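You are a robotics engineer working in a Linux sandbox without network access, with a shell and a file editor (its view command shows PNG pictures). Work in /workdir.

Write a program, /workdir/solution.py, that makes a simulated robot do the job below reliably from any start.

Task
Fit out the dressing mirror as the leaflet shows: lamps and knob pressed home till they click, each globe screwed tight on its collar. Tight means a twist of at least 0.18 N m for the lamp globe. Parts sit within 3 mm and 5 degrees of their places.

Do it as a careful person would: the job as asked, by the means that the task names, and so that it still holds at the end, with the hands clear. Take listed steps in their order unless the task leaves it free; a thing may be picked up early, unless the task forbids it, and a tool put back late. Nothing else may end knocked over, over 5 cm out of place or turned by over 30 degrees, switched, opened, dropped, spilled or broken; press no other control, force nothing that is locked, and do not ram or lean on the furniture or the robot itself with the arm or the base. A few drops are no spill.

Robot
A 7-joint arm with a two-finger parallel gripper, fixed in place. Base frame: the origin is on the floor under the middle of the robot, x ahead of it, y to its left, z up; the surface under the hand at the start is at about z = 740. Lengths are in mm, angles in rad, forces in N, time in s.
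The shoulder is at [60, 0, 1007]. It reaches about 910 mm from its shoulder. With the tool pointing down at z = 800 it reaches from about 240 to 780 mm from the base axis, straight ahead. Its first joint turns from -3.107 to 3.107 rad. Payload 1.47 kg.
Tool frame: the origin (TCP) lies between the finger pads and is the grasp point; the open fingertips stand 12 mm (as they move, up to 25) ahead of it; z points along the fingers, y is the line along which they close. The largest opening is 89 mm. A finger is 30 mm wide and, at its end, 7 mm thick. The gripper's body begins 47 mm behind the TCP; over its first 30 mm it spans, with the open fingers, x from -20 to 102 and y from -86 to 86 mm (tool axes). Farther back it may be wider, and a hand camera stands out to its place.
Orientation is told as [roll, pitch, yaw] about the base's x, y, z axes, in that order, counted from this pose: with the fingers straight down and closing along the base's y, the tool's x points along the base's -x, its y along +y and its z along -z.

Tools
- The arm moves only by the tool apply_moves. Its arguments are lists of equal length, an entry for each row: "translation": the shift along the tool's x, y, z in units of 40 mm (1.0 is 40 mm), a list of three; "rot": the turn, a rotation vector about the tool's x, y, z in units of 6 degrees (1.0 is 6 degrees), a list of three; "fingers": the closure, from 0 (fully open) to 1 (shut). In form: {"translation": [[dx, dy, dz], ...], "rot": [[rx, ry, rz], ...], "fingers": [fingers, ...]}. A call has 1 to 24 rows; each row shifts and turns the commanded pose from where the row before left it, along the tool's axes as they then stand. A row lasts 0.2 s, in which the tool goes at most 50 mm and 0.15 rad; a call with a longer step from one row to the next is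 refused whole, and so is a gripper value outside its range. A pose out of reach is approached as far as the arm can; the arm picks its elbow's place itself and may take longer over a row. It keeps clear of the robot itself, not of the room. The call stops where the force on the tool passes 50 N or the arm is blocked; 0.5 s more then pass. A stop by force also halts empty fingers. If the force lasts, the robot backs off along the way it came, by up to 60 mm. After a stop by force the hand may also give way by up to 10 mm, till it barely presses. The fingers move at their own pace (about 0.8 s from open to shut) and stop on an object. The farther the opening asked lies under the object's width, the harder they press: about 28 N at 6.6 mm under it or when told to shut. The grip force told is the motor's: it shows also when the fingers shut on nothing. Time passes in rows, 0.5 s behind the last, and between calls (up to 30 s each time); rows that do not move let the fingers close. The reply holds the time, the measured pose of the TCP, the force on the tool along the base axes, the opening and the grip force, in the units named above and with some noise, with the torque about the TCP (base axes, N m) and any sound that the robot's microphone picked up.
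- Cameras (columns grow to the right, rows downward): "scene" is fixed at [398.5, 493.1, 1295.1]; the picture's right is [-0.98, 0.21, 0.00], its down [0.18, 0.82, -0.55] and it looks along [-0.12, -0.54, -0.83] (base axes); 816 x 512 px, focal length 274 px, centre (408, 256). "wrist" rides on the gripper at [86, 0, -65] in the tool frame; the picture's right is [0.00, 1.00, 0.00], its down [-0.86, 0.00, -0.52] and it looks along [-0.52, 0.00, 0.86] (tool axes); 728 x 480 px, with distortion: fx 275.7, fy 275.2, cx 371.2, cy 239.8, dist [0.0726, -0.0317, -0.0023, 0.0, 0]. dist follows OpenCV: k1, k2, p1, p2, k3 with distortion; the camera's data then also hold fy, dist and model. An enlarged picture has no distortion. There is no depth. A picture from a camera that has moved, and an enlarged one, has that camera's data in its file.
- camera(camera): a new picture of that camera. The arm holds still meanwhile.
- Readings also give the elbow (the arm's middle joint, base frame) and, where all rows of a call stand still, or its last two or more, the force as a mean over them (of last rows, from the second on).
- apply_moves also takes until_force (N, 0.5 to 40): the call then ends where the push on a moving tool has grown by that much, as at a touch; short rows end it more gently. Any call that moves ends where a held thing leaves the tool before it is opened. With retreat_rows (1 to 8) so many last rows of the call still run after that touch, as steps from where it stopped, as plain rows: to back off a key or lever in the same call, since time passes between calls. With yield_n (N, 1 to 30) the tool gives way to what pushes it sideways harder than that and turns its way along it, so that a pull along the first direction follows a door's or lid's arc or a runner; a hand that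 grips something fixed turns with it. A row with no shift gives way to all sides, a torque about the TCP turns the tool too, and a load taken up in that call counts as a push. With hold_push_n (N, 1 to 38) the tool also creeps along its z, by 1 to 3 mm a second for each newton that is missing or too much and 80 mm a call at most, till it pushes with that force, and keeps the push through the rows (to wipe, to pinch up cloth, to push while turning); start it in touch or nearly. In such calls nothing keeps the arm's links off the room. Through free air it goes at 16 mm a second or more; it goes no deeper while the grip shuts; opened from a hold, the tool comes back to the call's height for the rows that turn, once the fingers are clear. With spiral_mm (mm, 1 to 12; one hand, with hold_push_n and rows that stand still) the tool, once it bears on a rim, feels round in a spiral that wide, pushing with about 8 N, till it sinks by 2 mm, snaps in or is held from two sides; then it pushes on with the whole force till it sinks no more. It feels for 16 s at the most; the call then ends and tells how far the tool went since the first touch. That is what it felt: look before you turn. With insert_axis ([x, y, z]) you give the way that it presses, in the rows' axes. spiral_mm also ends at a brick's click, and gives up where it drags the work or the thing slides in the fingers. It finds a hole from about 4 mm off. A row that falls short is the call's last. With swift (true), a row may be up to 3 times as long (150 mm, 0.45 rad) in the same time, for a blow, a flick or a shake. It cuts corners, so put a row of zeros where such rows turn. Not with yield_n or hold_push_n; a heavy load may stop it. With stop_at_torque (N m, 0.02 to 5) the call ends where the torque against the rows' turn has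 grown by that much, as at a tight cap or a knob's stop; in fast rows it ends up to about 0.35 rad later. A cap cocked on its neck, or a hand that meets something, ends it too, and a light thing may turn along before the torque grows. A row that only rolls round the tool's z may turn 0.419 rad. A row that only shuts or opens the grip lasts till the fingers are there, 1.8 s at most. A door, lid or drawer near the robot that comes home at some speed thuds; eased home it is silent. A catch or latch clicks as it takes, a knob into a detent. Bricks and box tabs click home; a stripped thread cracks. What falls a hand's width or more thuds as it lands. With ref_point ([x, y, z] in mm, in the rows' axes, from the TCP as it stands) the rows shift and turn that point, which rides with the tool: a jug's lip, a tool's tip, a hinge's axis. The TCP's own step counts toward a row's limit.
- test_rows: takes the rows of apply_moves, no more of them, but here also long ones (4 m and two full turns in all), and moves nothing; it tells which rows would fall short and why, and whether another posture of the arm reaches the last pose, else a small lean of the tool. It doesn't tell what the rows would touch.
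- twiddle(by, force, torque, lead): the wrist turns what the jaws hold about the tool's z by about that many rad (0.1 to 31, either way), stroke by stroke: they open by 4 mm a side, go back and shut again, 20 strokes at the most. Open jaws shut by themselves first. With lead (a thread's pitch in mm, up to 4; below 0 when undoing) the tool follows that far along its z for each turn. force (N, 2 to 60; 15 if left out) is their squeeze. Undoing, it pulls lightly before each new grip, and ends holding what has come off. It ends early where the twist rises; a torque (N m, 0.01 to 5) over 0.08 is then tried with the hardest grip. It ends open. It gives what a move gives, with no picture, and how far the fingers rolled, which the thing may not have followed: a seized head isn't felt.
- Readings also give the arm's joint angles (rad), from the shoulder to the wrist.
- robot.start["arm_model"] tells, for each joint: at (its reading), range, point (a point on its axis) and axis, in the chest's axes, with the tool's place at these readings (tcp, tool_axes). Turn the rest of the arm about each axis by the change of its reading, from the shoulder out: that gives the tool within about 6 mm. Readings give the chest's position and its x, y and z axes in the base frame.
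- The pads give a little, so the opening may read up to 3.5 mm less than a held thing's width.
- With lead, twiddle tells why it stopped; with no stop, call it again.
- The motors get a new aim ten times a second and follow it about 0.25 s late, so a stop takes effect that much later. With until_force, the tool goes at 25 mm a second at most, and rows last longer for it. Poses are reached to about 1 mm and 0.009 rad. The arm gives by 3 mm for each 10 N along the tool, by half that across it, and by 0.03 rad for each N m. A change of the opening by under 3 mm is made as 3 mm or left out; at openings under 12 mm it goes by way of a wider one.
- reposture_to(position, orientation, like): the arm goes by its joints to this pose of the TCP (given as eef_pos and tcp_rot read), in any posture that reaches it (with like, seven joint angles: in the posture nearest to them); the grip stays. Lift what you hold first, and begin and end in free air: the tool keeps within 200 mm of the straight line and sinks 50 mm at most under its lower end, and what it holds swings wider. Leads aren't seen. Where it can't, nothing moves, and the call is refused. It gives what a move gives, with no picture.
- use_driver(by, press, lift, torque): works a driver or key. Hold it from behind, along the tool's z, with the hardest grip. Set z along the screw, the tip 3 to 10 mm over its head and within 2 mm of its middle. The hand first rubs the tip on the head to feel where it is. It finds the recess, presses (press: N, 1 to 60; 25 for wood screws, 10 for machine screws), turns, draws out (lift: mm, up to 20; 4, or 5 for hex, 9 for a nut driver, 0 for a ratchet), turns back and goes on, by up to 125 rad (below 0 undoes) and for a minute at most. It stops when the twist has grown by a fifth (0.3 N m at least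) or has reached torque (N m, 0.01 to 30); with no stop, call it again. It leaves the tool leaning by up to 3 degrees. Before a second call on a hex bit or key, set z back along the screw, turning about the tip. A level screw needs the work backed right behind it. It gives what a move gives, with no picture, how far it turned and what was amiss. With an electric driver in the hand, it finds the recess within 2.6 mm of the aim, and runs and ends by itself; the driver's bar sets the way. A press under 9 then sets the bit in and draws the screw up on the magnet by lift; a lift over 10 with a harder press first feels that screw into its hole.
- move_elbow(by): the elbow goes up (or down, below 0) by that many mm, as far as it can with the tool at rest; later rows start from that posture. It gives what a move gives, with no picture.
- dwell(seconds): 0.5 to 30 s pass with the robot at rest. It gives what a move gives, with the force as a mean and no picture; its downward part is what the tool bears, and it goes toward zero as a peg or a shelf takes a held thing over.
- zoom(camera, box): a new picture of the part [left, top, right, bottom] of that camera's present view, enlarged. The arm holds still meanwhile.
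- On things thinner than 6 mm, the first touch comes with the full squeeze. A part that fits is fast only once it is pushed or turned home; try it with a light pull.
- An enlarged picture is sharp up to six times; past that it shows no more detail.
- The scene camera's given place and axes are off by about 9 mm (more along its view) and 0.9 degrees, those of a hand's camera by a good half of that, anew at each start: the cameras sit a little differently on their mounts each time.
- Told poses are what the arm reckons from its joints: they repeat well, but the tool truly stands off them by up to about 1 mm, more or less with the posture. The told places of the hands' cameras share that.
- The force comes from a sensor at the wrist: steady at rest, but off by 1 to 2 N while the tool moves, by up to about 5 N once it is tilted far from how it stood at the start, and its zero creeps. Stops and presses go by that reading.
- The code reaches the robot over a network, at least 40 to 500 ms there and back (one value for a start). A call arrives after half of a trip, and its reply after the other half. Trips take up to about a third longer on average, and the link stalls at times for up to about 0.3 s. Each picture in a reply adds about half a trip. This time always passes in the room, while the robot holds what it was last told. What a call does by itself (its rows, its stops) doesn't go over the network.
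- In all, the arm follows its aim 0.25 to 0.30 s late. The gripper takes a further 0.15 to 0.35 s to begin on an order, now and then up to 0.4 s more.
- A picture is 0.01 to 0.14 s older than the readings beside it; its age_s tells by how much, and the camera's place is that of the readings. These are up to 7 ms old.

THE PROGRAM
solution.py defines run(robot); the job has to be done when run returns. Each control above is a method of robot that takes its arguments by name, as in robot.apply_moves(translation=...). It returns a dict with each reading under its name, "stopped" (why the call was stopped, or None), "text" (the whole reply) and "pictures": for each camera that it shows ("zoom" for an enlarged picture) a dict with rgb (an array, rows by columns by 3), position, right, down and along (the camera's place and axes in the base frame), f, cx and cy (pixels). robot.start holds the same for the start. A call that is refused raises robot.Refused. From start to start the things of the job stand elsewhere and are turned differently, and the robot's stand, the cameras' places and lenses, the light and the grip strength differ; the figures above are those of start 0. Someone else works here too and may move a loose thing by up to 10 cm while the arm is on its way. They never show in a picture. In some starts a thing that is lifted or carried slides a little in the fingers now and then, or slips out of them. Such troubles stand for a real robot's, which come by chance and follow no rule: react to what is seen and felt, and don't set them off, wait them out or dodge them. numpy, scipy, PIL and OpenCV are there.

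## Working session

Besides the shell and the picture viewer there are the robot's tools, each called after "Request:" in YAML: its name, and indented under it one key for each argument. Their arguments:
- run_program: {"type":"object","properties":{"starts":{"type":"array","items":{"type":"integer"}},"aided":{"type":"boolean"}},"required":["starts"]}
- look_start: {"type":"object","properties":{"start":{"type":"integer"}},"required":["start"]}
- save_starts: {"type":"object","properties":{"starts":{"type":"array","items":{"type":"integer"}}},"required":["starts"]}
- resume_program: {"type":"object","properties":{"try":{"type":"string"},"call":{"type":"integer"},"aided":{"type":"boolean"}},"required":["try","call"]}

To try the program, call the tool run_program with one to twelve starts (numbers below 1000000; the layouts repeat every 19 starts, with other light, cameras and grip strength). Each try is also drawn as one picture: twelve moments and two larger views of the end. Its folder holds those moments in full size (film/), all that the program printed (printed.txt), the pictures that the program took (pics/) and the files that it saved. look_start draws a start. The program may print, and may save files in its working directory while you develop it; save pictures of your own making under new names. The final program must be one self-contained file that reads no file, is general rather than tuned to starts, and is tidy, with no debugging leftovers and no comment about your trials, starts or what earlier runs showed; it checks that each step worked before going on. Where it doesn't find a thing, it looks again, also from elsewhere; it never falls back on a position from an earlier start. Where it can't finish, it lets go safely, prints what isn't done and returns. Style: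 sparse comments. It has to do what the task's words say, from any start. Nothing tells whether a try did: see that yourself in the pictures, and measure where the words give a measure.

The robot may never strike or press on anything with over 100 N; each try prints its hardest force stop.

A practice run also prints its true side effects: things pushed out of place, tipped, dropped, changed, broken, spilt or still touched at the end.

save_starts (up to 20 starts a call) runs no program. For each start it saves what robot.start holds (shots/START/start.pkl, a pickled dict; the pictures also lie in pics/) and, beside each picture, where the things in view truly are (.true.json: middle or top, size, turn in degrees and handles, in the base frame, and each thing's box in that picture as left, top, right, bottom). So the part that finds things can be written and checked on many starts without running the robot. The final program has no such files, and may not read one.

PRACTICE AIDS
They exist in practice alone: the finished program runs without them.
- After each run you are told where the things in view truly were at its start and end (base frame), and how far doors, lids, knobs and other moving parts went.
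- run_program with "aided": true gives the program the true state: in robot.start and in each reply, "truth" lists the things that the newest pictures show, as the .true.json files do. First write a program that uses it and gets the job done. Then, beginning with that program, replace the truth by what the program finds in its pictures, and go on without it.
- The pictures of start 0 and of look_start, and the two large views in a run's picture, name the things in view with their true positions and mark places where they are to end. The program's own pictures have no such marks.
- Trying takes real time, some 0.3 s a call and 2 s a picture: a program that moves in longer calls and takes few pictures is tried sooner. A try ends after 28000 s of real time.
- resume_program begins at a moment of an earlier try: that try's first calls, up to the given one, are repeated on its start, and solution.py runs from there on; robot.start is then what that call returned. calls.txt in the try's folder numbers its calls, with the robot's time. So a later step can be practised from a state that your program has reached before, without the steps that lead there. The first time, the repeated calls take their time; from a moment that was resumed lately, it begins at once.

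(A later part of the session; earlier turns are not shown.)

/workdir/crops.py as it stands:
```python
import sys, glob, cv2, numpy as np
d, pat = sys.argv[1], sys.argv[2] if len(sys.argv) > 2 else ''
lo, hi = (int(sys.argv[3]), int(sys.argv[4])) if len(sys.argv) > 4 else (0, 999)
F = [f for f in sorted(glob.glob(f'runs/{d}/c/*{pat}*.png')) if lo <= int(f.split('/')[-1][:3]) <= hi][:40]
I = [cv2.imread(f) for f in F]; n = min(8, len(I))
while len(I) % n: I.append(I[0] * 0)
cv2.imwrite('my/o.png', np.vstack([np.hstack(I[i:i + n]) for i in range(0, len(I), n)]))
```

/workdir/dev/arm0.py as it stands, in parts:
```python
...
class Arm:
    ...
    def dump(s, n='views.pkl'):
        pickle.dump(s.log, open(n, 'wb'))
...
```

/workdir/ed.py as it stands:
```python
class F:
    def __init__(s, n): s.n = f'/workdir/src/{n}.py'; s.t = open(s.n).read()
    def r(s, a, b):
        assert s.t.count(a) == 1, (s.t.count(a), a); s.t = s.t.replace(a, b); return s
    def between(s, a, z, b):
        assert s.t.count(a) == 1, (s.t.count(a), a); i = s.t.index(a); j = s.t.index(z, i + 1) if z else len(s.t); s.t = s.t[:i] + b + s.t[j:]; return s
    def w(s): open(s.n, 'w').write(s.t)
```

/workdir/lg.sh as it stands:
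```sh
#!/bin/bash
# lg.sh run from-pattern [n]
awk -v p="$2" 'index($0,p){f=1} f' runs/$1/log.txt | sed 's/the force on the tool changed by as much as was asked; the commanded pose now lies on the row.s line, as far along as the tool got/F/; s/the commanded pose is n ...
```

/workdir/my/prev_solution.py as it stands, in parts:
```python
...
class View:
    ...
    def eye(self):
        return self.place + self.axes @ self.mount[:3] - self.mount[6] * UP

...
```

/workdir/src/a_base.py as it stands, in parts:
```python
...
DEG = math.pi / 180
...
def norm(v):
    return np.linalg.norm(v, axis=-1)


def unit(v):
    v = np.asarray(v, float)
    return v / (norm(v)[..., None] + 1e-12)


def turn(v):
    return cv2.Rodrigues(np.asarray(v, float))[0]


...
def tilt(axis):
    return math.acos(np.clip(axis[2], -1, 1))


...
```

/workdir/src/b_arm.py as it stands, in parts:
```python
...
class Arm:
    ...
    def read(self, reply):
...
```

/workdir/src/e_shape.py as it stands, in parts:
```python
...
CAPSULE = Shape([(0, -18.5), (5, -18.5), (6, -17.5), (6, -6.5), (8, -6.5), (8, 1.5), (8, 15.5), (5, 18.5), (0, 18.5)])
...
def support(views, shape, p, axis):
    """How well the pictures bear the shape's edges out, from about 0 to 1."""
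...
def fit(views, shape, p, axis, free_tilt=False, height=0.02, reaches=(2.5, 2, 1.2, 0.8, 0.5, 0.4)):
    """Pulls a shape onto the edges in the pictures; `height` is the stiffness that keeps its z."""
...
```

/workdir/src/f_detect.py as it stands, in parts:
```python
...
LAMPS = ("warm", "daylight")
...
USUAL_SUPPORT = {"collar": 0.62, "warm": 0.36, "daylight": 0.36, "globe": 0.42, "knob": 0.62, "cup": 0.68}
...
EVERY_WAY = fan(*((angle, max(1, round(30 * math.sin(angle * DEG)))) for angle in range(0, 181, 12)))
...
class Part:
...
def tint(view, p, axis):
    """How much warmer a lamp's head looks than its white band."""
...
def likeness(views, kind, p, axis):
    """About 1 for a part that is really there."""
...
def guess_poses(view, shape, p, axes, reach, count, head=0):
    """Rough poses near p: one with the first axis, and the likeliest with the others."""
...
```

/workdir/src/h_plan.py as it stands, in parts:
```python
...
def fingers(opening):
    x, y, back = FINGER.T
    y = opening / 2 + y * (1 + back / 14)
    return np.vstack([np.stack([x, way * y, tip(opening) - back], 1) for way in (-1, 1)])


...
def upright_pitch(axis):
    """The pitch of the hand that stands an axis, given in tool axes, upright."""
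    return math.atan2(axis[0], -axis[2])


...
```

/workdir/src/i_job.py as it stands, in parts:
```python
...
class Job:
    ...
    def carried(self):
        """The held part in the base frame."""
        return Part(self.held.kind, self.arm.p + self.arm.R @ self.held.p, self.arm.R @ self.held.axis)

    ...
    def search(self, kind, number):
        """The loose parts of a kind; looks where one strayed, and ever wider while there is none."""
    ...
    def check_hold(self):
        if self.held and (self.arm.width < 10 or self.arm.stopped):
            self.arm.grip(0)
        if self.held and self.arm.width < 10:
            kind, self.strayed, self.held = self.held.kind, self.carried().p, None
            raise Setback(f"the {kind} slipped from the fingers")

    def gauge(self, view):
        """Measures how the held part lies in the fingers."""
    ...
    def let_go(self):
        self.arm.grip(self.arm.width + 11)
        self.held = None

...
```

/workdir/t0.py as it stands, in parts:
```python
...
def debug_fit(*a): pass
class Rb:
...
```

Request:
run_program:
  starts: [38,41,46,53]
  aided: true

```text
start 38: the program ran to its end; ended at 2191 s after 798 calls; force stops 0; side effects: none; picture: runs/045_start38/film.png
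truly, at the start (base frame, mm): mirror frame middle [575.0, 165.0, 763.0], turned -90.0 degrees; lamp collar middle [531.0, 562.0, 750.0], turned 56.0 degrees; lamp collar middle [515.0, 455.0, 752.0], turned -90.0 degrees; lamp collar middle [493.0, 379.0, 752.0], turned -168.0 degrees; lamp collar middle [447.0, 523.0, 752.0], turned -90.0 degrees; lamp collar middle [447.0, 455.0, 752.0], turned -90.0 degrees; lamp collar middle [402.0, 393.0, 749.0], turned -53.0 degrees; warm lamp capsule middle [713.0, 407.0, 748.0], turned 31.0 degrees; lamp globe middle [406.0, -33.0, 773.0], turned 178.0 degrees; daylight lamp capsule middle [691.0, 338.0, 748.0], turned -69.0 degrees; lamp globe middle [472.0, -307.0, 764.0], turned 75.0 degrees; warm lamp capsule middle [694.0, 405.0, 748.0], turned -148.0 degrees; lamp globe middle [505.0, -59.0, 773.0], turned -88.0 degrees; warm lamp capsule middle [419.0, 338.0, 748.0], turned 69.0 degrees; lamp globe middle [510.0, -183.0, 773.0], turned -88.0 degrees; daylight lamp capsule middle [540.0, 507.0, 756.0], turned 172.0 degrees
truly, at the end (base frame, mm): mirror frame middle [574.0, 165.0, 763.0], turned -90.0 degrees; lamp collar middle [574.0, 50.0, 772.0], turned -147.0 degrees; lamp collar middle [575.0, 280.0, 772.0], turned 98.0 degrees; lamp collar middle [654.0, 51.0, 772.0], turned -175.0 degrees; lamp collar middle [495.0, 280.0, 772.0], turned -10.0 degrees; lamp collar middle [655.0, 281.0, 772.0], turned -83.0 degrees; lamp collar middle [494.0, 51.0, 772.0], turned -53.0 degrees; warm lamp capsule middle [654.0, 50.0, 793.0], turned 77.0 degrees; lamp globe middle [574.0, 50.0, 801.0], turned -157.0 degrees; daylight lamp capsule middle [574.0, 280.0, 793.0], turned 87.0 degrees; lamp globe middle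 [574.0, 280.0, 801.0], turned 153.0 degrees; warm lamp capsule middle [494.0, 280.0, 793.0], turned 28.0 degrees; lamp globe middle [494.0, 50.0, 801.0], turned -36.0 degrees; warm lamp capsule middle [494.0, 50.0, 793.0], turned 92.0 degrees; lamp globe middle [654.0, 280.0, 801.0], turned -97.0 degrees; daylight lamp capsule middle [574.0, 50.0, 793.0], turned -76.0 degrees
Trying again: the arm was stopped on its way
Trying again: the collar slipped from the fingers
Trying again: the arm was stopped on its way
Trying again: the collar slipped from the fingers
Trying again: the arm was stopped on its way
Trying again: the warm slipped from the fingers
Trying again: the arm was stopped on its way
Trying again: the daylight slipped from the fingers
Trying again: the arm was stopped on its way
Trying again: the globe slipped from the fingers
Trying again: the arm was stopped on its way
Trying again: the knob slipped from the fingers
The mirror is fitted out.

start 41: the program ran to its end; ended at 959 s after 446 calls; force stops 0; side effects: lm lamp2 on the floor; picture: runs/045_start41/film.png
truly, at the start (base frame, mm): mirror frame middle [605.0, 126.0, 763.0], turned -2.0 degrees; lamp collar middle [545.0, 493.0, 752.0], turned 23.0 degrees; lamp collar middle [565.0, 405.0, 752.0], turned -90.0 degrees; lamp collar middle [565.0, 337.0, 752.0], turned -90.0 degrees; lamp collar middle [465.0, 514.0, 749.0], turned -32.0 degrees; lamp collar middle [473.0, 421.0, 752.0], turned 116.0 degrees; lamp collar middle [497.0, 337.0, 752.0], turned -90.0 degrees; warm lamp capsule middle [731.0, 466.0, 748.0], turned 42.0 degrees; lamp globe middle [466.0, -76.0, 773.0], turned -165.0 degrees; daylight lamp capsule middle [743.0, 374.0, 748.0],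 turned 177.0 degrees; lamp globe middle [504.0, -385.0, 762.0], turned 30.0 degrees; warm lamp capsule middle [701.0, 533.0, 748.0], turned 94.0 degrees; lamp globe middle [553.0, -69.0, 773.0], turned 27.0 degrees; warm lamp capsule middle [652.0, 255.0, 748.0], turned 95.0 degrees; lamp globe middle [561.0, -223.0, 773.0], turned -89.0 degrees; daylight lamp capsule middle [653.0, 372.0, 756.0], turned 88.0 degrees
truly, at the end (base frame, mm): mirror frame middle [605.0, 126.0, 763.0], turned -2.0 degrees; lamp collar middle [493.0, 210.0, 772.0], turned 92.0 degrees; lamp collar middle [491.0, 129.0, 772.0], turned 148.0 degrees; lamp collar middle [487.0, 49.0, 772.0], turned 0.0 degrees; lamp collar middle [717.0, 43.0, 772.0], turned -143.0 degrees; lamp collar middle [723.0, 203.0, 772.0], turned 83.0 degrees; lamp collar middle [720.0, 123.0, 772.0], turned -120.0 degrees; warm lamp capsule middle [722.0, 203.0, 793.0], turned 112.0 degrees; lamp globe middle [466.0, -76.0, 773.0], turned -165.0 degrees; daylight lamp capsule middle [743.0, 374.0, 748.0], turned 177.0 degrees; lamp globe middle [504.0, -385.0, 762.0], turned 30.0 degrees; lamp globe middle [553.0, -69.0, 773.0], turned 27.0 degrees; warm lamp capsule middle [488.0, 50.0, 793.0], turned 148.0 degrees; lamp globe middle [561.0, -223.0, 773.0], turned -89.0 degrees; daylight lamp capsule middle [653.0, 372.0, 756.0], turned 88.0 degrees; lamp globe middle [640.0, -97.0, 773.0], turned -89.0 degrees
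Trying again: the arm was stopped on its way
Trying again: the collar slipped from the fingers
Trying again: the fingers missed the collar
Trying again: the arm was stopped on its way
Trying again: the collar slipped from the fingers
Trying again: the arm was stopped on its way
Trying again: the warm slipped from the fingers
Stopping: no loose warm is to be found
Not done: warm on socket 4, daylight on socket 5, daylight on socket 6, globe on socket 1, globe on socket 2, globe on socket 3, globe on socket 4, globe on socket 5, globe on socket 6, knob on the shaft

start 46: the program ran to its end; ended at 2335 s after 925 calls; force stops 0; side effects: none; picture: runs/045_start46/film.png
truly, at the start (base frame, mm): mirror frame middle [464.0, 401.0, 763.0], turned -44.0 degrees; lamp collar middle [148.0, 634.0, 752.0], turned 17.0 degrees; lamp collar middle [219.0, 580.0, 752.0], turned -45.0 degrees; lamp collar middle [267.0, 532.0, 752.0], turned -45.0 degrees; lamp collar middle [59.0, 582.0, 744.0], turned -25.0 degrees; lamp collar middle [133.0, 505.0, 749.0], turned 0.0 degrees; lamp collar middle [223.0, 434.0, 749.0], turned -102.0 degrees; warm lamp capsule middle [410.0, 596.0, 748.0], turned 10.0 degrees; lamp globe middle [555.0, 127.0, 773.0], turned 174.0 degrees; daylight lamp capsule middle [350.0, 697.0, 748.0], turned 34.0 degrees; lamp globe middle [597.0, 46.0, 773.0], turned 130.0 degrees; warm lamp capsule middle [255.0, 775.0, 748.0], turned 41.0 degrees; lamp globe middle [594.0, 210.0, 773.0], turned -45.0 degrees; warm lamp capsule middle [180.0, 537.0, 756.0], turned 138.0 degrees; lamp globe middle [787.0, 40.0, 764.0], turned 168.0 degrees; daylight lamp capsule middle [270.0, 647.0, 756.0], turned 69.0 degrees
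truly, at the end (base frame, mm): mirror frame middle [464.0, 401.0, 763.0], turned -44.0 degrees; lamp collar middle [326.0, 423.0, 772.0], turned 86.0 degrees; lamp collar middle [382.0, 481.0, 772.0], turned 111.0 degrees; lamp collar middle [546.0, 321.0, 772.0], turned -176.0 degrees; lamp collar middle [602.0, 378.0, 772.0], turned -109.0 degrees; lamp collar middle [438.0, 538.0, 772.0], turned 131.0 degrees; lamp collar middle [490.0, 263.0, 772.0], turned -172.0 degrees; warm lamp capsule middle [437.0, 538.0, 793.0], turned -132.0 degrees; lamp globe middle [602.0, 377.0, 801.0], turned -17.0 degrees; daylight lamp capsule middle [546.0, 320.0, 793.0], turned 128.0 degrees; lamp globe middle [437.0, 538.0, 801.0], turned 136.0 degrees; warm lamp capsule middle [602.0, 377.0, 793.0], turned -125.0 degrees; lamp globe middle [325.0, 424.0, 801.0], turned 75.0 degrees; warm lamp capsule middle [490.0, 263.0, 793.0], turned 138.0 degrees; lamp globe middle [381.0, 481.0, 801.0], turned 58.0 degrees; daylight lamp capsule middle [381.0, 481.0, 793.0], turned 160.0 degrees
Trying again: the arm was stopped on its way
Trying again: the collar slipped from the fingers
Trying again: the arm was stopped on its way
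Trying again: the collar slipped from the fingers
Trying again: the arm was stopped on its way
Trying again: the warm slipped from the fingers
Trying again: the warm is not home
Trying again: the arm was stopped on its way
Trying again: the daylight slipped from the fingers
Trying again: the arm was stopped on its way
Trying again: the globe slipped from the fingers
Trying again: the arm was stopped on its way
Trying again: the knob slipped from the fingers
Trying again: the knob does not sit well in the hand
The mirror is fitted out.

start 53: the program ran to its end; ended at 1915 s after 709 calls; force stops 0; side effects: none; picture: runs/045_start53/film.png
truly, at the start (base frame, mm): mirror frame middle [431.0, 453.0, 763.0], turned -45.0 degrees; lamp collar middle [130.0, 675.0, 752.0], turned -39.0 degrees; lamp collar middle [184.0, 633.0, 752.0], turned -39.0 degrees; lamp collar middle [212.0, 577.0, 752.0], turned -146.0 degrees; lamp collar middle [68.0, 618.0, 752.0], turned -8.0 degrees; lamp collar middle [123.0, 561.0, 752.0], turned -1.0 degrees; lamp collar middle [179.0, 514.0, 752.0], turned 27.0 degrees; warm lamp capsule middle [350.0, 719.0, 748.0], turned 64.0 degrees; lamp globe middle [483.0, 174.0, 773.0], turned 134.0 degrees; daylight lamp capsule middle [285.0, 699.0, 756.0], turned -78.0 degrees; lamp globe middle [573.0, 105.0, 773.0], turned -37.0 degrees; warm lamp capsule middle [307.0, 791.0, 748.0], turned -16.0 degrees; lamp globe middle [547.0, 222.0, 773.0], turned -137.0 degrees; warm lamp capsule middle [334.0, 622.0, 748.0], turned -17.0 degrees; lamp globe middle [689.0, 163.0, 773.0], turned -67.0 degrees; daylight lamp capsule middle [156.0, 710.0, 756.0], turned 23.0 degrees
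truly, at the end (base frame, mm): mirror frame middle [430.0, 452.0, 763.0], turned -45.0 degrees; lamp collar middle [292.0, 475.0, 772.0], turned 62.0 degrees; lamp collar middle [568.0, 429.0, 772.0], turned -178.0 degrees; lamp collar middle [404.0, 590.0, 772.0], turned 151.0 degrees; lamp collar middle [456.0, 314.0, 772.0], turned 178.0 degrees; lamp collar middle [512.0, 372.0, 772.0], turned 79.0 degrees; lamp collar middle [348.0, 533.0, 772.0], turned -53.0 degrees; warm lamp capsule middle [568.0, 428.0, 793.0], turned 100.0 degrees; lamp globe middle [568.0, 428.0, 801.0], turned 160.0 degrees; daylight lamp capsule middle [512.0, 371.0, 793.0], turned -147.0 degrees; lamp globe middle [348.0, 533.0, 801.0], turned 121.0 degrees; warm lamp capsule middle [404.0, 590.0, 793.0], turned 110.0 degrees; lamp globe middle [292.0, 476.0, 801.0], turned -2.0 degrees; warm lamp capsule middle [292.0, 476.0, 793.0], turned -147.0 degrees; lamp globe middle [512.0, 371.0, 801.0], turned -7.0 degrees; daylight lamp capsule middle [348.0, 533.0, 793.0], turned -178.0 degrees
Trying again: the arm was stopped on its way
Trying again: the collar slipped from the fingers
Trying again: the arm was stopped on its way
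Trying again: the collar slipped from the fingers
Trying again: the arm was stopped on its way
Trying again: the warm slipped from the fingers
Trying again: the arm was stopped on its way
Trying again: the daylight slipped from the fingers
Trying again: the arm was stopped on its way
Trying again: the globe slipped from the fingers
Trying again: the arm was stopped on its way
Trying again: the knob slipped from the fingers
The mirror is fitted out.
```

```bash
cd /workdir; ./sm.sh 045_start41 045_start46 045_start38 045_start53 | grep -E '####|!!|end' | cut -c1-520; grep -h "test: the held" runs/045_start41/log.txt | cut -c1-170
```

```text
##### 045_start41
124s #21 collar1: g(t1 c2 p1) STOP !!#23 the arm was stopped on its way!! !!#23 the collar slipped from the fingers!! frame g(t34 c0 p0) s.47 ins7/7 i1.24@0
279s #35 collar3: g(t0 c2 p0) !!#37 the fingers missed the collar!! gone-collar g(t0 c2 p-0) STOP !!#39 the arm was stopped on its way!! !!#39 the collar slipped from the fingers!! frame g(t41 c0 p-12) s.49 ins9/9 i1.18@-1
557s #62 warm1: g(t90 c16 p50) STOP !!#64 the arm was stopped on its way!! !!#64 the warm slipped from the fingers!! g(t89 c16 p-0) lay g(t90 c4 p-25) s.59 ins6/7 i1.77@1 P25
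927 #117 end real 2164
##### 045_start46
116s #21 collar1: g(t15 c2 p-3) STOP !!#23 the arm was stopped on its way!! !!#23 the collar slipped from the fingers!! frame g(t0 c2 p-0) s.52 ins19/18 i1.18@-1
288s #36 collar3: g(t1 c2 p0) STOP !!#38 the arm was stopped on its way!! !!#38 the collar slipped from the fingers!! frame g(t0 c2 p0) s.60 ins18/18 i1.15@0
522s #58 warm1: g(t91 c13 p0) STOP !!#60 the arm was stopped on its way!! !!#60 the warm slipped from the fingers!! g(t90 c5 p-25) s.59 ins7/7 i1.58@2 P30
714s #73 warm3: g(t89 c19 p-1) s.45 ins12/12 i0.87@12 i0.53@0 i0.78@0 P0-NOSNAP !!#80 the warm is not home!! frame gone-globe gone-warm PROBE frame g(t90 c20 p-0) s.45 lay g(t90 c5 p-25) s.61 ins8/7 i1.81@0 P22
986s #109 daylight4: g(t90 c6 p-25) STOP !!#111 the arm was stopped on its way!! !!#111 the daylight slipped from the fingers!! frame g(t90 c15 p25) lay g(t90 c5 p-25) s.56 ins7/7 i1.44@2 P22
1457s #138 globe2: g(t1 c0 p0) STOP !!#140 the arm was stopped on its way!! !!#140 the globe slipped from the fingers!! frame PROBE g(t2 c0 p0) tw18.46 i1.03@1
2056s #167 knob6: g(t1 c2 p-0) STOP !!#169 the arm was stopped on its way!! !!#169 the knob slipped from the fingers!! frame g(t180 c31 p-35) lay* g(t86 c13 p-25) lay g(t86 c13 p-25) lay g(t86 c13 p-25) lay g(t86 c3 p60) s.43 lay !!#190 the knob does not sit well in the hand!! g(t0 c2 p0) s.54 ins12/11 i1.10@0 P26
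2334 #194 end real 4427
##### 045_start38
132s #21 collar1: g(t1 c3 p0) STOP !!#23 the arm was stopped on its way!! !!#23 the collar slipped from the fingers!! frame g(t40 c0 p0) s.52 ins5/6 WB5 s.53 ins5/5 i1.24@-2
303s #36 collar3: g(t1 c2 p0) STOP !!#38 the arm was stopped on its way!! !!#38 the collar slipped from the fingers!! frame g(t42 c0 p-12) s.48 ins7/6 i1.19@-2
593s #61 warm1: g(t91 c15 p25) STOP !!#63 the arm was stopped on its way!! !!#63 the warm slipped from the fingers!! frame g(t90 c15 p12) lay g(t90 c6 p-25) s.63 ins7/7 i1.60@2 P31
951s #89 daylight4: g(t89 c14 p0) lay g(t90 c5 p-25) STOP !!#94 the arm was stopped on its way!! !!#94 the daylight slipped from the fingers!! frame g(t90 c15 p-12) lay g(t90 c5 p-25) s.65 ins8/8 i1.74@0 P20
1459s #120 globe2: g(t1 c0 p0) STOP !!#122 the arm was stopped on its way!! !!#122 the globe slipped from the fingers!! frame PROBE g(t2 c0 p0) tw18.71 i0.96@0
2063s #149 knob6: g(t0 c2 p-0) STOP !!#151 the arm was stopped on its way!! !!#151 the knob slipped from the fingers!! frame g(t0 c8 p0) s.43 ins11/11* i1.08@-1 P22
2189 #159 end real 4094
##### 045_start53
120s #21 collar1: g(t1 c3 p1) STOP !!#23 the arm was stopped on its way!! !!#23 the collar slipped from the fingers!! frame g(t0 c2 p-0) s.56 ins19/18 i1.14@-1
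280s #35 collar3: g(t0 c2 p0) STOP !!#37 the arm was stopped on its way!! !!#37 the collar slipped from the fingers!! frame g(t41 c0 p-12) s.46 ins5/5 i1.12@-1
511s #57 warm1: g(t90 c12 p-25) STOP !!#60 the arm was stopped on its way!! !!#60 the warm slipped from the fingers!! frame gone-daylight g(t91 c15 p-0) lay g(t90 c5 p-25) s.60 ins6/6 i1.65@1 P24
824s #85 daylight4: g(t88 c17 p38) lay g(t90 c5 p-25) STOP !!#90 the arm was stopped on its way!! !!#90 the daylight slipped from the fingers!! frame g(t90 c7 p-25) s.58 ins8/8 i1.65@1 P14
1282s #114 globe2: g(t1 c0 p0) STOP !!#116 the arm was stopped on its way!! !!#116 the globe slipped from the fingers!! frame PROBE g(t2 c0 p0) tw18.32 tw0.524 i1.06@0
1800s #137 knob6: g(t0 c2 p0) STOP !!#139 the arm was stopped on its way!! !!#139 the knob slipped from the fingers!! frame gone-knob g(t1 c2 p0) s.43 ins11/11 i1.10@0 P16
1914 #147 end real 3204
 159 #23 STOP test: the held thing left the tool  [491.00 47.70 853.10] [0.20 -0.20 -0.40] 0.00 [insert:1520 peer:1508 travel:1208 fly:223 jump:209]
 159 #23   at [491.   47.7 854. ] 0.00 test: the held thing left the tool  | joints allow a turn about the tool's z of: [5.585, -0.524] | chest position: [-0.0, -0.1, 100
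 328 #39 STOP test: the held thing left the tool  [487.40 211.90 852.90] [0.00 0.20 -0.40] 0.00 [insert:1520 peer:1508 travel:1208 fly:223 jump:209]
 328 #39   at [487.4 211.9 853.8] 0.00 test: the held thing left the tool  | joints allow a turn about the tool's z of: [2.094, -4.189] | chest position: [-0.0, -0.1, 100
 585 #64 STOP test: the held thing left the tool thud, thud [577.00 506.90 838.60] [0.00 -0.40 0.00] 0.00 [place:1641 lay_down:1465 travel:1208 fly:222 jump:209]
 585 #64   at [577.  506.9 839.5] 0.00 test: the held thing left the tool rn about the tool's z of: [3.142, -3.665] | chest position: [-0.0, -0.1, 1007.1] | chest axes: [
```

```bash
cd /workdir; ./lg.sh 045_start46 '===== warm 3' 48 210; echo; ./lg.sh 045_start41 '===== collar 3' 12 210; python3 crops.py 045_start46 '' 73 92
```

```text
 714 #73 ===== warm 3 real 1699
 726 #75 hover warm[409.8 596.5 747.5] t89 1.49 1.51 (([-0.2,  0.5, -0.5]), 90)
 726 #75 grasp warm [409.8 596.5 747.5] 89.19 cost 18.88 pitch -0.52 34.77 44.77 [-5.  0. 22.]
 734 #75 shut 16.10 [0.20 0.00 0.10]
 735 #76 held [ 6.5 -0.7  2.3] -90.13 -114.37 -43.68 [0.16 0.28 0.36 0.38 0.31]
 735 #76 held [ 2.  -1.4  8.6] -90.13 41.45 3.86 [0.16 0.53 1.03 0.85 0.76]
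 742 #77 held [-1.   1.7  1.5] 41.45 39.82 -1.67 [1.05 0.79 0.88 0.69 0.49]
 742 #77 seat [ 0.3 -0.   0.1] 0.45
 750 #77 insert warm 3 room 12.00 depth 11.84 off [-0.9 -0.3] [0.30 0.00 0.00] False 
 752 #78 inspect warm 0.87 12 (np.float64(0.7), np.float64(0.7))
 755 #79 inspect warm 0.53 0 (np.float64(0.0), np.float64(0.0))
 762 #80 inspect warm 0.78 0 (np.float64(0.0), np.float64(0.0))
 770 #80   push [0. 0. 1.] [0.2 0.3 1.1] [0.4 0.  0.3] 
 772 #80   push [ 0.2  0.  -2. ] [ 0.2  0.4 -2.3] [0.1 0.  0.1] 
 773 #80   push [ 0.2  0.  -5. ] [ 0.3  0.3 -4.8] [ 0.1 -0.2  0.4] 
 773 #80 press 0  None
 775 #80 TROUBLE the warm is not home
 775 #80   at [437.1 538.4 879.9] 0.00 None 
 782 #82 frame [464.1 401.3 768. ] 45.71 [-1.  -1.6 -4.8 -1.8 -0.7  0.6  0.1] 10 [0.2 0.3 0.5]
 789 #84 gone globe [363.3 492.7 791.4] 0.12
 789 #84 gone warm [437.5 538.6 792.5] 0.49
 834 #87 PROBE warm[441.5 534.3 787. ] t3 0.48
 842 #89 frame [464.3 401.2 768. ] 45.73 [-1.  -1.6 -4.8 -1.8 -0.7  0.6  0.1] 10 [0.2 0.3 0.4]
 864 #99 stock + warm(568,494,747 t90 1.19) -
 905 #101 hover warm[568.9 494.7 747.6] t90 1.17 1.23 (([-0.1,  0.7, -0.4]), 90)
 905 #101 grasp warm [568.9 494.7 747.6] 90.02 cost 20.05 pitch -0.01 34.76 41.76 [ 5.5  0.  20.6]
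 912 #101 shut 16.10 [0.30 -0.30 0.80]
 913 #102 held [-5.9 -0.4 -1.5] 89.66 79.70 47.47 [0.13 0.27 0.27 0.37 0.19]
 913 #102 held [-4.1  2.  -1.9] 89.66 47.87 -4.76 [0.13 0.66 0.93 0.78 1.02]
 922 #103 held [-1.6 -1.6  2.6] 47.87 60.96 0.16 [0.61 0.53 0.94 0.84 0.87]
 922 #103 seat [-0.1  0.1  0. ] 0.45
 927 #104 held [-5.5 -0.3 -0.4] 60.96 90.20 -0.35 [0.85 0.85 1.62 0.98 0.66]
 930 #105 held [-0.4  0.5  0.3] 90.20 90.09 -0.37 [1.67 1.67 1.66 0.79 1.67]
 934 #105 lay False [-0.1 -0.1 -1.1] warm[219.9 547.9 755.2] t90 0.00
 943 #107 hover warm[218.4 548.8 755.6] t90 1.55 1.90 (([ 0.4,  0.8, -0.4]), 90)
 943 #107 grasp warm [218.4 548.8 755.6] 90.15 cost 5.29 pitch -25.00 15.99 25.99 [-2.1  0.  26.2]
 949 #107 shut 15.70 [0.30 -0.20 -0.10]
 956 #108 held [-1.6  0.1  0.1] 65.34 65.22 -0.20 [1.63 1.63 1.05 0.85 1.26]
 956 #108 seat [-0.5 -0.2  0. ] 0.61
 962 #108 insert warm 3 room 7.45 depth 8.11 off [-0.  -0.2] [0.00 -0.10 0.20] False 
 964 #109 inspect warm 1.81 0 (np.float64(0.0), np.float64(0.0))
 973 #109   push [0. 0. 1.] [0.5 0.2 1.5] [-0.5 -0.2  1.4] 
 974 #109   push [-0.2 -0.1 -2. ] [0.3 0.1 1.4] [ 0.  -0.1  5. ] 
 976 #109   push [-0.9 -1.1 -5. ] [0.4 0.2 1.4] [-0.6 -0.7  7.4] 
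 977 #109   push [-1.8 -2.4 -8. ] [ 0.1 -0.2  1.3] [ 0.   0.2 10.5] 
 978 #109   push [ -2.5  -3.3 -11. ] [-0.  -0.3  1.2] [ 0.1  0.  13.8] 
 980 #109   push [ -3.2  -4.3 -14. ] [-0.4 -0.6  1.3] [ 0.6  0.1 16.6] 
 981 #109   push [ -3.6  -5.2 -17. ] [-0.2 -0.7  1.2] [-0.4 -0.2 20.5] 

 279 #35 ===== collar 3 real 756
 292 #37 hover collar[564.1 405.9 752.1] t0 1.16 1.17 (([-0.9,  0.9,  0.1]), 0)
 292 #37 grasp collar [564.1 405.9 752.1] 0.18 cost 2.24 pitch 0.04 39.69 49.69 [-0.5  0.  21.3]
 298 #37 shut 0.00 [0.20 -0.10 0.10]
 300 #37 TROUBLE the fingers missed the collar
 300 #37   at [564.8 406.  773.8] 49.60 None 
 305 #38 gone collar [564.1 405.9 752.1] 0.03
 305 #38 stock + collar(604,441,751 t1 1.00) -
 315 #39 hover collar[544.1 493.7 751.4] t0 1.04 1.06 (([-0.9,  0.7, -0.6]), 0)
 315 #39 grasp collar [544.1 493.7 751.4] 0.44 cost 2.47 pitch -0.41 39.77 49.77 [-0.5 -0.  22.1]
 322 #39 shut 38.80 [-0.10 0.20 -0.10]
 328 #39 STOP test: the held thing left the tool  [487.40 211.90 852.90] [0.00 0.20 -0.40] 0.00 [insert:1520 peer:1508 travel:1208 fly:223 jump:209]
```

View /workdir/my/o.png

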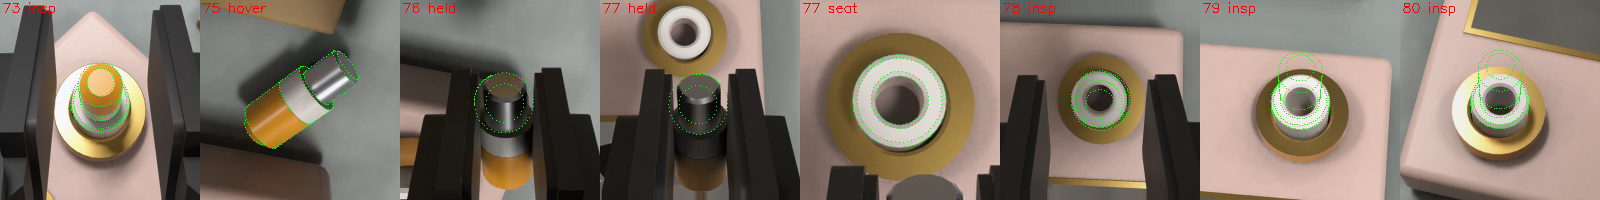

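```bash
cd /workdir; cat > t60.py <<'E'
import re,glob,numpy as np,collections
H=collections.defaultdict(list); I=collections.defaultdict(list); SK=[]
for f in sorted(glob.glob('runs/04[1-5]_*/log.txt')):
    kind=None; L=open(f).read().splitlines()
    for i,l in enumerate(L):
        w=l.split()
        if len(w)<3: continue
        if w[2]=='=====': kind=w[3]
        if w[2]=='held':
            s=[float(x) for x in re.findall(r'\[([^\]]*)\]',l)[-1].split()]; H[kind].append((max(s),f[5:-8],w[1]))
        if w[2]=='inspect': I[kind].append((float(w[4]),int(w[5]),f[5:-8],w[1]))
        if w[2]=='grasp': gw=float(re.search(r'pitch \S+ (\S+)',l)[1])
        if w[2]=='shut' and float(w[3])<gw-3.5: SK.append((f[5:-8],w[1],kind,gw,w[3]))
for k,v in H.items():
    v.sort(); print('held',k,len(v),np.percentile([x[0] for x in v],[2,10,50,90]).round(2),v[:14])
for k,v in I.items():
    v.sort(); print('insp',k,len(v),np.percentile([x[0] for x in v],[2,10,50,90]).round(2),v[:6], collections.Counter(x[1] for x in v))
print(SK)
E
python3 t60.py
```

```text
held collar 209 [0.85 0.91 0.97 1.03] [(0.84, '044_start53', '#108'), (0.85, '044_start53', '#105'), (0.85, '044_start53', '#111'), (0.85, '044_start53', '#111'), (0.85, '045_start53', '#30'), (0.86, '042_start36', '#32'), (0.87, '042_start25', '#32'), (0.87, '044_start46', '#49'), (0.88, '041_start1', '#32'), (0.88, '042_start21', '#26'), (0.88, '042_start31', '#46'), (0.88, '042_start36', '#36'), (0.88, '045_start46', '#31'), (0.88, '045_start53', '#48')]
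held warm 124 [0.38 1.22 1.54 1.67] [(0.37, '045_start46', '#102'), (0.38, '044_start46', '#76'), (0.38, '045_start46', '#76'), (0.39, '045_start38', '#84'), (0.94, '045_start46', '#103'), (1.02, '045_start46', '#102'), (1.03, '045_start46', '#76'), (1.04, '042_start36', '#65'), (1.05, '045_start46', '#77'), (1.13, '042_start32', '#65'), (1.18, '042_start32', '#44'), (1.2, '041_start18', '#60'), (1.22, '041_start1', '#55'), (1.23, '041_start17', '#55')]
held daylight 62 [0.55 1.24 1.47 1.56] [(0.31, '041_start17', '#76'), (0.4, '042_start36', '#79'), (1.07, '045_start53', '#88'), (1.17, '042_start21', '#75'), (1.17, '042_start31', '#88'), (1.21, '042_start35', '#69'), (1.24, '045_start53', '#102'), (1.25, '044_start46', '#91'), (1.25, '045_start38', '#101'), (1.28, '041_start18', '#78'), (1.29, '044_start46', '#98'), (1.3, '041_start1', '#76'), (1.31, '045_start46', '#126'), (1.33, '041_start1', '#79')]
held globe 115 [0.91 1.09 1.34 1.47] [(0.71, '042_start31', '#115'), (0.81, '042_start35', '#99'), (0.9, '041_start1', '#103'), (0.92, '042_start25', '#106'), (0.92, '042_start36', '#107'), (0.94, '041_start17', '#104'), (1.01, '041_start4', '#90'), (1.07, '042_start35', '#95'), (1.07, '042_start36', '#103'), (1.07, '042_start36', '#161'), (1.08, '045_start46', '#160'), (1.09, '042_start36', '#99'), (1.1, '041_start17', '#84'), (1.11, '041_start18', '#105')]
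held knob 23 [0.65 0.73 0.98 1.03] [(0.65, '045_start46', '#176'), (0.65, '045_start46', '#176'), (0.72, '045_start46', '#189'), (0.76, '045_start46', '#189'), (0.83, '045_start46', '#190'), (0.83, '045_start46', '#190'), (0.84, '041_start4', '#109'), (0.9, '041_start18', '#109'), (0.91, '045_start38', '#158'), (0.93, '041_start1', '#114'), (0.97, '045_start46', '#185'), (0.98, '042_start28', '#102'), (0.98, '042_start31', '#133'), (0.99, '042_start35', '#149')]
insp collar 101 [0.88 0.94 1.1  1.2 ] [(0.73, -1, '042_start21', '#23'), (0.76, 0, '041_start4', '#21'), (0.88, -1, '041_start4', '#43'), (0.89, -1, '042_start35', '#25'), (0.9, -1, '042_start28', '#33'), (0.9, 0, '041_start17', '#41')] Counter({-1: 60, 0: 27, -2: 12, -3: 1, 1: 1})
insp warm 66 [0.81 1.46 1.64 1.76] [(0.53, 0, '045_start46', '#79'), (0.78, 0, '045_start46', '#80'), (0.87, 12, '045_start46', '#78'), (1.29, 2, '041_start17', '#45'), (1.38, 2, '042_start36', '#52'), (1.42, 0, '041_start4', '#51')] Counter({2: 25, 1: 24, 0: 14, 3: 2, 12: 1})
insp daylight 30 [1.4  1.44 1.6  1.7 ] [(1.39, 2, '042_start21', '#79'), (1.41, 3, '041_start17', '#73'), (1.44, 2, '045_start46', '#123'), (1.44, 3, '041_start17', '#81'), (1.46, 2, '042_start36', '#76'), (1.47, 2, '042_start36', '#84')] Counter({2: 15, 1: 9, 0: 4, 3: 2})
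insp globe 86 [0.77 0.82 0.91 1.  ] [(0.73, 0, '042_start21', '#87'), (0.77, -1, '042_start21', '#83'), (0.77, 0, '042_start28', '#91'), (0.78, -1, '041_start4', '#106'), (0.78, 0, '042_start32', '#99'), (0.78, 1, '041_start18', '#90')] Counter({0: 56, -1: 20, -2: 7, 1: 2, -3: 1})
insp knob 14 [1.02 1.03 1.08 1.11] [(1.01, -1, '042_start32', '#111'), (1.03, 0, '041_start18', '#110'), (1.04, 0, '042_start28', '#103'), (1.05, 0, '042_start36', '#166'), (1.06, -1, '041_start4', '#110'), (1.06, -1, '042_start35', '#150')] Counter({0: 8, -1: 5, 1: 1})
[('041_start17', '#75', 'daylight', 34.77, '16.00'), ('042_start36', '#78', 'daylight', 34.77, '15.70'), ('044_start46', '#75', 'warm', 34.77, '16.10'), ('045_start38', '#83', 'warm', 34.76, '16.10'), ('045_start41', '#37', 'collar', 39.69, '0.00'), ('045_start46', '#75', 'warm', 34.77, '16.10'), ('045_start46', '#101', 'warm', 34.76, '16.10')]
```

```bash
cd /workdir; cat > p2.py <<'E'
from ed import F
F('i_job').r('''        self.held = Part(part.kind, (part.p - arm.p) @ arm.R * [1, 0, 1], part.axis @ arm.R)
        return grasp
''','''        self.held = Part(part.kind, (part.p - arm.p) @ arm.R * [1, 0, 1], part.axis @ arm.R)
        if part.kind in LAMPS and arm.width < 19:
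            self.held.axis = unit(self.held.axis * [1, 0, 1])
        return grasp
''').between('''    def gauge(self, view):''','''    def let_go(self):''','''    def gauge(self, view):
        """Measures how the held part lies in the fingers, and tells whether the picture leaves no doubt."""
        self.check_hold()
        arm, load, view = self.arm, self.carried(), copy.copy(view)
        view.blind = np.zeros_like(view.blind)

        def swung(angles):
            return [turn(arm.R[:, 1] * angle * DEG) @ load.axis for angle in angles]

        def merit(p, axis):
            score = support([view], load.shape, p, axis) / USUAL_SUPPORT[load.kind]
            return 0.75 * likeness([view], load.kind, p, axis) if load.kind in LAMPS else score

        stages = [(swung((0, -12, 12, -25, 25)), 7), (EVERY_WAY, 16)]
        if load.kind in LAMPS:
            stages[1:1] = [(swung(range(start, start + 60, 8)), 14) for start in range(-90, 270, 60)]
        least, best = 0.6, 0
        for axes, reach in stages:
            guesses = [(load.p, load.axis)] + guess_poses(view, load.shape, load.p, axes, reach, 3)
            fits = [fit([view], load.shape, p, axis, True, 0.05) for p, axis in guesses]
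            scores = [merit(*pose) for pose in fits]
            p, axis = fits[int(np.argmax(scores + np.eye(len(fits))[0] * 0.08))]
            debug_fit(self, view, Part(load.kind, p, axis, max(scores)), "held")  #DEBUG
            note("held", (p - arm.p) @ arm.R - self.held.p, upright_pitch(self.held.axis) / DEG, upright_pitch(axis @ arm.R) / DEG, (axis @ arm.R)[1] / DEG, scores)  #DEBUG
            if max(scores) > least:
                self.held.p, self.held.axis = (p - arm.p) @ arm.R, axis @ arm.R
                if load.kind == "collar" and self.held.axis[2] > 0:
                    self.held.axis = -self.held.axis
                least = max(scores) + 0.2
            if max(scores) > 0.85:
                break
        return least > 0.6

''').w()
E
cp src/i_job.py old/i_job_c7.py; python3 p2.py
cat > t61.py <<'E'
exec(open('t0.py').read())
import re
def note(*a): pass
rows=[]
for f in sorted(glob.glob('runs/04[1-5]_*/log.txt')):
    run=f[5:-8]; kind=None; seen={}
    for l in open(f):
        w=l.split()
        if len(w)>3 and w[2]=='=====': kind=w[3]
        if len(w)>3 and w[2]=='held' and kind in LAMPS: seen[int(w[1][1:])]=kind
    for n,kind in seen.items():
        if not os.path.exists(f'runs/{run}/v/{n:03d}.pkl'): continue
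        v=view(run,n); v.blind[:]=0; d=v.d; k,hp,ha=d['held']
        if d['width']<19: ha=unit(ha*[1,0,1])
        p,ax=d['tp']+d['tR']@hp,d['tR']@ha
        G=[(p,ax)]+guess_poses(v,CAPSULE,p,[turn(d['tR'][:,1]*a*DEG)@ax for a in (0,-12,12,-25,25)],7,3)
        Fs=[fit([v],CAPSULE,a,b,True,0.05) for a,b in G]; p,ax=max(Fs,key=lambda x:support([v],CAPSULE,*x))
        rows.append((round(support([v],CAPSULE,p,ax)/0.36,2),round(float(tint(v,p,ax))/(0.7 if k=='warm' else -0.25),2),k,run,n,round(upright_pitch(ax@d['tR'])/DEG),round(tilt(ax)/DEG)))
print(len(rows))
for r in sorted(rows)[:10]: print(r)
print()
for r in sorted(rows,key=lambda r:r[1])[:25]: print(r)
pickle.dump(rows,open('my/lampviews.pkl','wb'))
E
python3 t61.py
```

```text
180
(np.float64(0.95), 0.4, 'warm', '045_start46', 103, 61, 14)
(np.float64(1.04), 0.0, 'warm', '045_start46', 77, 40, 5)
(np.float64(1.04), 0.86, 'warm', '045_start46', 102, 90, 90)
(np.float64(1.04), 1.4, 'warm', '042_start36', 65, -34, 87)
(np.float64(1.07), 1.32, 'daylight', '045_start53', 88, 135, 94)
(np.float64(1.13), 1.62, 'warm', '042_start32', 65, -62, 82)
(np.float64(1.17), 0.88, 'daylight', '042_start31', 88, -92, 91)
(np.float64(1.17), 1.57, 'daylight', '042_start21', 75, -7, 90)
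(np.float64(1.18), 1.6, 'warm', '042_start32', 44, -84, 90)
(np.float64(1.19), 1.27, 'warm', '041_start18', 60, 127, 93)

(np.float64(1.04), 0.0, 'warm', '045_start46', 77, 40, 5)
(np.float64(1.52), 0.1, 'warm', '042_start36', 44, 55, 1)
(np.float64(1.62), 0.11, 'daylight', '042_start31', 81, -129, 93)
(np.float64(1.67), 0.13, 'warm', '045_start46', 72, 65, 1)
(np.float64(1.63), 0.16, 'warm', '042_start36', 58, 65, 0)
(np.float64(1.51), 0.17, 'warm', '041_start4', 46, 65, 0)
(np.float64(1.75), 0.2, 'warm', '041_start17', 58, 65, 1)
(np.float64(1.54), 0.21, 'warm', '042_start31', 53, 65, 1)
(np.float64(1.6), 0.22, 'warm', '041_start1', 44, 65, 0)
(np.float64(1.58), 0.22, 'warm', '041_start17', 44, 55, 1)
(np.float64(1.47), 0.24, 'warm', '042_start31', 77, 65, 0)
(np.float64(1.54), 0.24, 'warm', '042_start32', 61, 65, 1)
(np.float64(1.55), 0.24, 'warm', '042_start35', 44, 65, 1)
(np.float64(1.63), 0.24, 'warm', '045_start46', 57, 65, 1)
(np.float64(1.55), 0.25, 'warm', '042_start28', 49, 52, 3)
(np.float64(1.62), 0.25, 'warm', '044_start46', 57, 65, 0)
(np.float64(1.52), 0.28, 'warm', '042_start25', 47, 65, 0)
(np.float64(1.64), 0.29, 'warm', '042_start31', 60, 65, 1)
(np.float64(1.65), 0.29, 'warm', '044_start46', 80, 65, 1)
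(np.float64(1.67), 0.3, 'warm', '045_start38', 60, 65, 2)
(np.float64(1.52), 0.31, 'warm', '042_start35', 51, 65, 1)
(np.float64(1.56), 0.32, 'warm', '042_start25', 54, 65, 1)
(np.float64(1.6), 0.32, 'warm', '042_start36', 68, 65, 0)
(np.float64(1.63), 0.33, 'warm', '041_start4', 50, 65, 1)
(np.float64(1.54), 0.33, 'warm', '044_start46', 65, 64, 2)
```

```bash
cd /workdir; cat > p3.py <<'E'
from ed import F
F('i_job').between('''    def gauge(self, view):''','''    def let_go(self):''','''    def gauge(self, view):
        """Measures how the held part lies in the fingers."""
        self.check_hold()
        arm, load, view = self.arm, self.carried(), copy.copy(view)
        view.blind = np.zeros_like(view.blind)

        def swung(angles):
            return [turn(arm.R[:, 1] * angle * DEG) @ load.axis for angle in angles]

        anyhow = [swung(range(a, a + 60, 8)) for a in range(0, 360, 60)] if load.kind in LAMPS else [EVERY_WAY]
        least = 0.6
        for fans, reach in (([swung((0, -12, 12, -25, 25))], 7), (anyhow, 16)):
            guesses = [guess for axes in fans for guess in guess_poses(view, load.shape, load.p, axes, reach, 3)]
            fits = [fit([view], load.shape, p, axis, True, 0.05) for p, axis in [(load.p, load.axis)] + guesses]
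            scores = [support([view], load.shape, *pose) / USUAL_SUPPORT[load.kind] for pose in fits]
            p, axis = fits[int(np.argmax(scores + np.eye(len(fits))[0] * 0.08))]
            debug_fit(self, view, Part(load.kind, p, axis, max(scores)), "held")  #DEBUG
            note("held", (p - arm.p) @ arm.R - self.held.p, upright_pitch(self.held.axis) / DEG, upright_pitch(axis @ arm.R) / DEG, (axis @ arm.R)[1] / DEG, sorted(scores)[-4:])  #DEBUG
            if max(scores) > least:
                self.held.p, self.held.axis = (p - arm.p) @ arm.R, axis @ arm.R
                if load.kind == "collar" and self.held.axis[2] > 0:
                    self.held.axis = -self.held.axis
                least = max(scores) + 0.2
            if max(scores) > (1.15 if load.kind in LAMPS else 0.85):
                break

''').w()
E
python3 p3.py
cat > t62.py <<'E'
exec(open('t0.py').read())
def note(*a): pass
rows=pickle.load(open('my/lampviews.pkl','rb')); rng=np.random.default_rng(int(sys.argv[1]))
job=Job(Rb(0)); job.check_hold=lambda:None
def run_gauge(v,hp,ha):
    d=v.d; job.arm.p,job.arm.R,job.arm.width=d['tp'],d['tR'],d['width']; job.held=Part(d['held'][0],hp.copy(),ha.copy()); job.gauge(v); return job.held
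bad=0; N=0; t=time.time()
sel=sorted(rows)[:14]+[rows[i] for i in rng.choice(len(rows),45,replace=False)]
for r in sel:
    v=view(r[3],r[4]); k,hp,ha=v.d['held']; ha=unit(ha*[1,0,1])
    ref=run_gauge(v,hp,ha); sc=support([v],CAPSULE,v.d['tp']+v.d['tR']@ref.p,v.d['tR']@ref.axis)/0.36
    if abs(upright_pitch(ref.axis)/DEG-r[5])>4: print('ref differs',r,round(upright_pitch(ref.axis)/DEG),round(sc,2))
    a=rng.choice([-1,1])*rng.uniform(15,90); sh=rng.normal(0,3,3)*[1,0,1]
    x=run_gauge(v,ref.p+sh,turn([0,a*DEG,0])@ref.axis); N+=1
    e=math.acos(np.clip(x.axis@ref.axis,-1,1))/DEG
    if e>4 or norm(x.p-ref.p)>2: bad+=1; print(r,'swing',round(a),'err',round(e),(x.p-ref.p).round(1),round(sc,2),round(support([v],CAPSULE,v.d['tp']+v.d['tR']@x.p,v.d['tR']@x.axis)/0.36,2))
print(bad,N,time.time()-t)
E
python3 t62.py 1
```

```text
ref differs (np.float64(0.95), 0.4, 'warm', '045_start46', 103, 61, 14) 90 1.2
ref differs (np.float64(1.04), 0.0, 'warm', '045_start46', 77, 40, 5) -90 1.43
(np.float64(1.04), 0.86, 'warm', '045_start46', 102, 90, 90) swing 29 err 3 [-2.2 -0.9  2.2] 0.97 1.14
ref differs (np.float64(1.04), 1.4, 'warm', '042_start36', 65, -34, 87) 51 0.75
(np.float64(1.04), 1.4, 'warm', '042_start36', 65, -34, 87) swing 50 err 8 [-1.   0.   0.7] 0.75 0.99
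ref differs (np.float64(1.07), 1.32, 'daylight', '045_start53', 88, 135, 94) 43 0.95
(np.float64(1.07), 1.32, 'daylight', '045_start53', 88, 135, 94) swing 69 err 8 [-1.4 -0.   1.5] 0.95 0.99
ref differs (np.float64(1.13), 1.62, 'warm', '042_start32', 65, -62, 82) 54 0.83
(np.float64(1.13), 1.62, 'warm', '042_start32', 65, -62, 82) swing 75 err 1 [-5.8 -0.6  4.3] 0.83 0.98
ref differs (np.float64(1.17), 0.88, 'daylight', '042_start31', 88, -92, 91) -127 0.82
ref differs (np.float64(1.17), 1.57, 'daylight', '042_start21', 75, -7, 90) 46 0.92
(np.float64(1.17), 1.57, 'daylight', '042_start21', 75, -7, 90) swing -84 err 8 [-4.7  1.1  5.2] 0.92 0.92
ref differs (np.float64(1.18), 1.6, 'warm', '042_start32', 44, -84, 90) 42 0.86
(np.float64(1.18), 1.6, 'warm', '042_start32', 44, -84, 90) swing 33 err 1 [ 1.8 -0.  -2.3] 0.86 0.95
ref differs (np.float64(1.21), 1.52, 'daylight', '042_start35', 69, -65, 85) 46 0.86
(np.float64(1.21), 1.52, 'daylight', '042_start35', 69, -65, 85) swing -67 err 9 [ 0.7  0.2 -1. ] 0.86 1.0
ref differs (np.float64(1.22), 1.13, 'warm', '041_start1', 55, -76, 88) 54 0.94
(np.float64(1.22), 1.13, 'warm', '041_start1', 55, -76, 88) swing 47 err 8 [-7.8 -0.1  6.6] 0.94 0.96
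ref differs (np.float64(1.23), 1.29, 'warm', '042_start32', 51, -72, 87) 49 1.04
(np.float64(1.23), 1.29, 'warm', '042_start32', 51, -72, 87) swing -69 err 8 [-5.2  1.6  4. ] 1.04 0.62
ref differs (np.float64(1.23), 1.29, 'warm', '042_start36', 48, -74, 87) 44 0.94
(np.float64(1.23), 1.29, 'warm', '042_start36', 48, -74, 87) swing -76 err 1 [ 3.  -0.2 -3.3] 0.94 0.95
ref differs (np.float64(1.18), 1.6, 'warm', '042_start32', 44, -84, 90) 42 0.86
(np.float64(1.18), 1.6, 'warm', '042_start32', 44, -84, 90) swing 90 err 170 [ 6.3 -0.6 -6.1] 0.86 0.79
(np.float64(1.45), 1.35, 'daylight', '042_start25', 82, 65, 1) swing 72 err 30 [4.7 0.7 4.2] 1.16 1.13
ref differs (np.float64(1.17), 0.88, 'daylight', '042_start31', 88, -92, 91) -127 0.82
ref differs (np.float64(1.34), 1.35, 'daylight', '042_start28', 71, 94, 91) 60 0.63
(np.float64(1.34), 1.35, 'daylight', '042_start28', 71, 94, 91) swing -69 err 7 [ 0.5 -7.1  3.8] 0.63 0.95
ref differs (np.float64(1.35), 1.27, 'warm', '042_start35', 62, -89, 90) 54 0.79
(np.float64(1.35), 1.27, 'warm', '042_start35', 62, -89, 90) swing 23 err 2 [-2.   0.4  2.6] 0.79 0.7
ref differs (np.float64(1.42), 1.62, 'warm', '042_start28', 60, 116, 92) 52 0.92
(np.float64(1.42), 1.62, 'warm', '042_start28', 60, 116, 92) swing 58 err 12 [ 0.4 -2.7  0.2] 0.92 0.74
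(np.float64(1.54), 0.33, 'warm', '044_start46', 65, 64, 2) swing 53 err 25 [5.5 0.5 2.6] 1.3 0.85
(np.float64(1.63), 0.38, 'warm', '045_start46', 108, 65, 0) swing 54 err 26 [-0.1 -0.6 10. ] 1.3 1.17
ref differs (np.float64(1.23), 1.29, 'warm', '042_start32', 51, -72, 87) 49 1.04
(np.float64(1.23), 1.29, 'warm', '042_start32', 51, -72, 87) swing -35 err 4 [ 2.5 -0.2 -3.6] 1.04 0.95
ref differs (np.float64(1.23), 1.61, 'warm', '042_start28', 53, 94, 91) 47 1.07
(np.float64(1.23), 1.61, 'warm', '042_start28', 53, 94, 91) swing -43 err 9 [-1.2 -0.7 -1.8] 1.07 0.8
ref differs (np.float64(1.35), 1.66, 'warm', '045_start38', 70, -78, 88) 44 0.99
(np.float64(1.35), 1.66, 'warm', '045_start38', 70, -78, 88) swing -70 err 171 [ 0.7 -0.8 -0.6] 0.99 1.02
ref differs (np.float64(1.07), 1.32, 'daylight', '045_start53', 88, 135, 94) 43 0.95
(np.float64(1.07), 1.32, 'daylight', '045_start53', 88, 135, 94) swing 55 err 8 [-0.6  0.1  0.8] 0.95 1.0
ref differs (np.float64(1.28), 1.52, 'warm', '045_start53', 74, 87, 89) 49 1.03
ref differs (np.float64(1.22), 1.13, 'warm', '041_start1', 55, -76, 88) 54 0.94
(np.float64(1.22), 1.13, 'warm', '041_start1', 55, -76, 88) swing -25 err 8 [-0.3  0.1 -0.4] 0.94 1.02
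(np.float64(1.63), 0.33, 'warm', '041_start4', 50, 65, 1) swing 49 err 15 [ 1.5 -0.   4.2] 1.52 1.33
ref differs (np.float64(1.29), 1.21, 'warm', '041_start4', 61, 84, 90) 49 0.94
(np.float64(1.29), 1.21, 'warm', '041_start4', 61, 84, 90) swing 65 err 6 [-3.3  0.7  4.2] 0.94 0.9
ref differs (np.float64(1.39), 1.6, 'daylight', '041_start4', 68, 82, 90) -129 0.67
(np.float64(1.39), 1.6, 'daylight', '041_start4', 68, 82, 90) swing -42 err 171 [-3.7  1.1  3.5] 0.67 0.92
ref differs (np.float64(1.24), 1.46, 'daylight', '045_start53', 102, 22, 89) 52 0.87
ref differs (np.float64(1.32), 1.03, 'warm', '045_start53', 81, 133, 93) 53 0.98
(np.float64(1.32), 1.03, 'warm', '045_start53', 81, 133, 93) swing 17 err 1 [-1.5 -0.5  1.4] 0.98 1.0
(np.float64(1.61), 0.52, 'warm', '042_start31', 50, -90, 90) swing 41 err 8 [1.1 0.1 0.5] 1.29 0.91
(np.float64(1.58), 0.22, 'warm', '041_start17', 44, 55, 1) swing 36 err 11 [-0.3  0.8  5.8] 1.27 1.07
28 59 101.36161732673645
```

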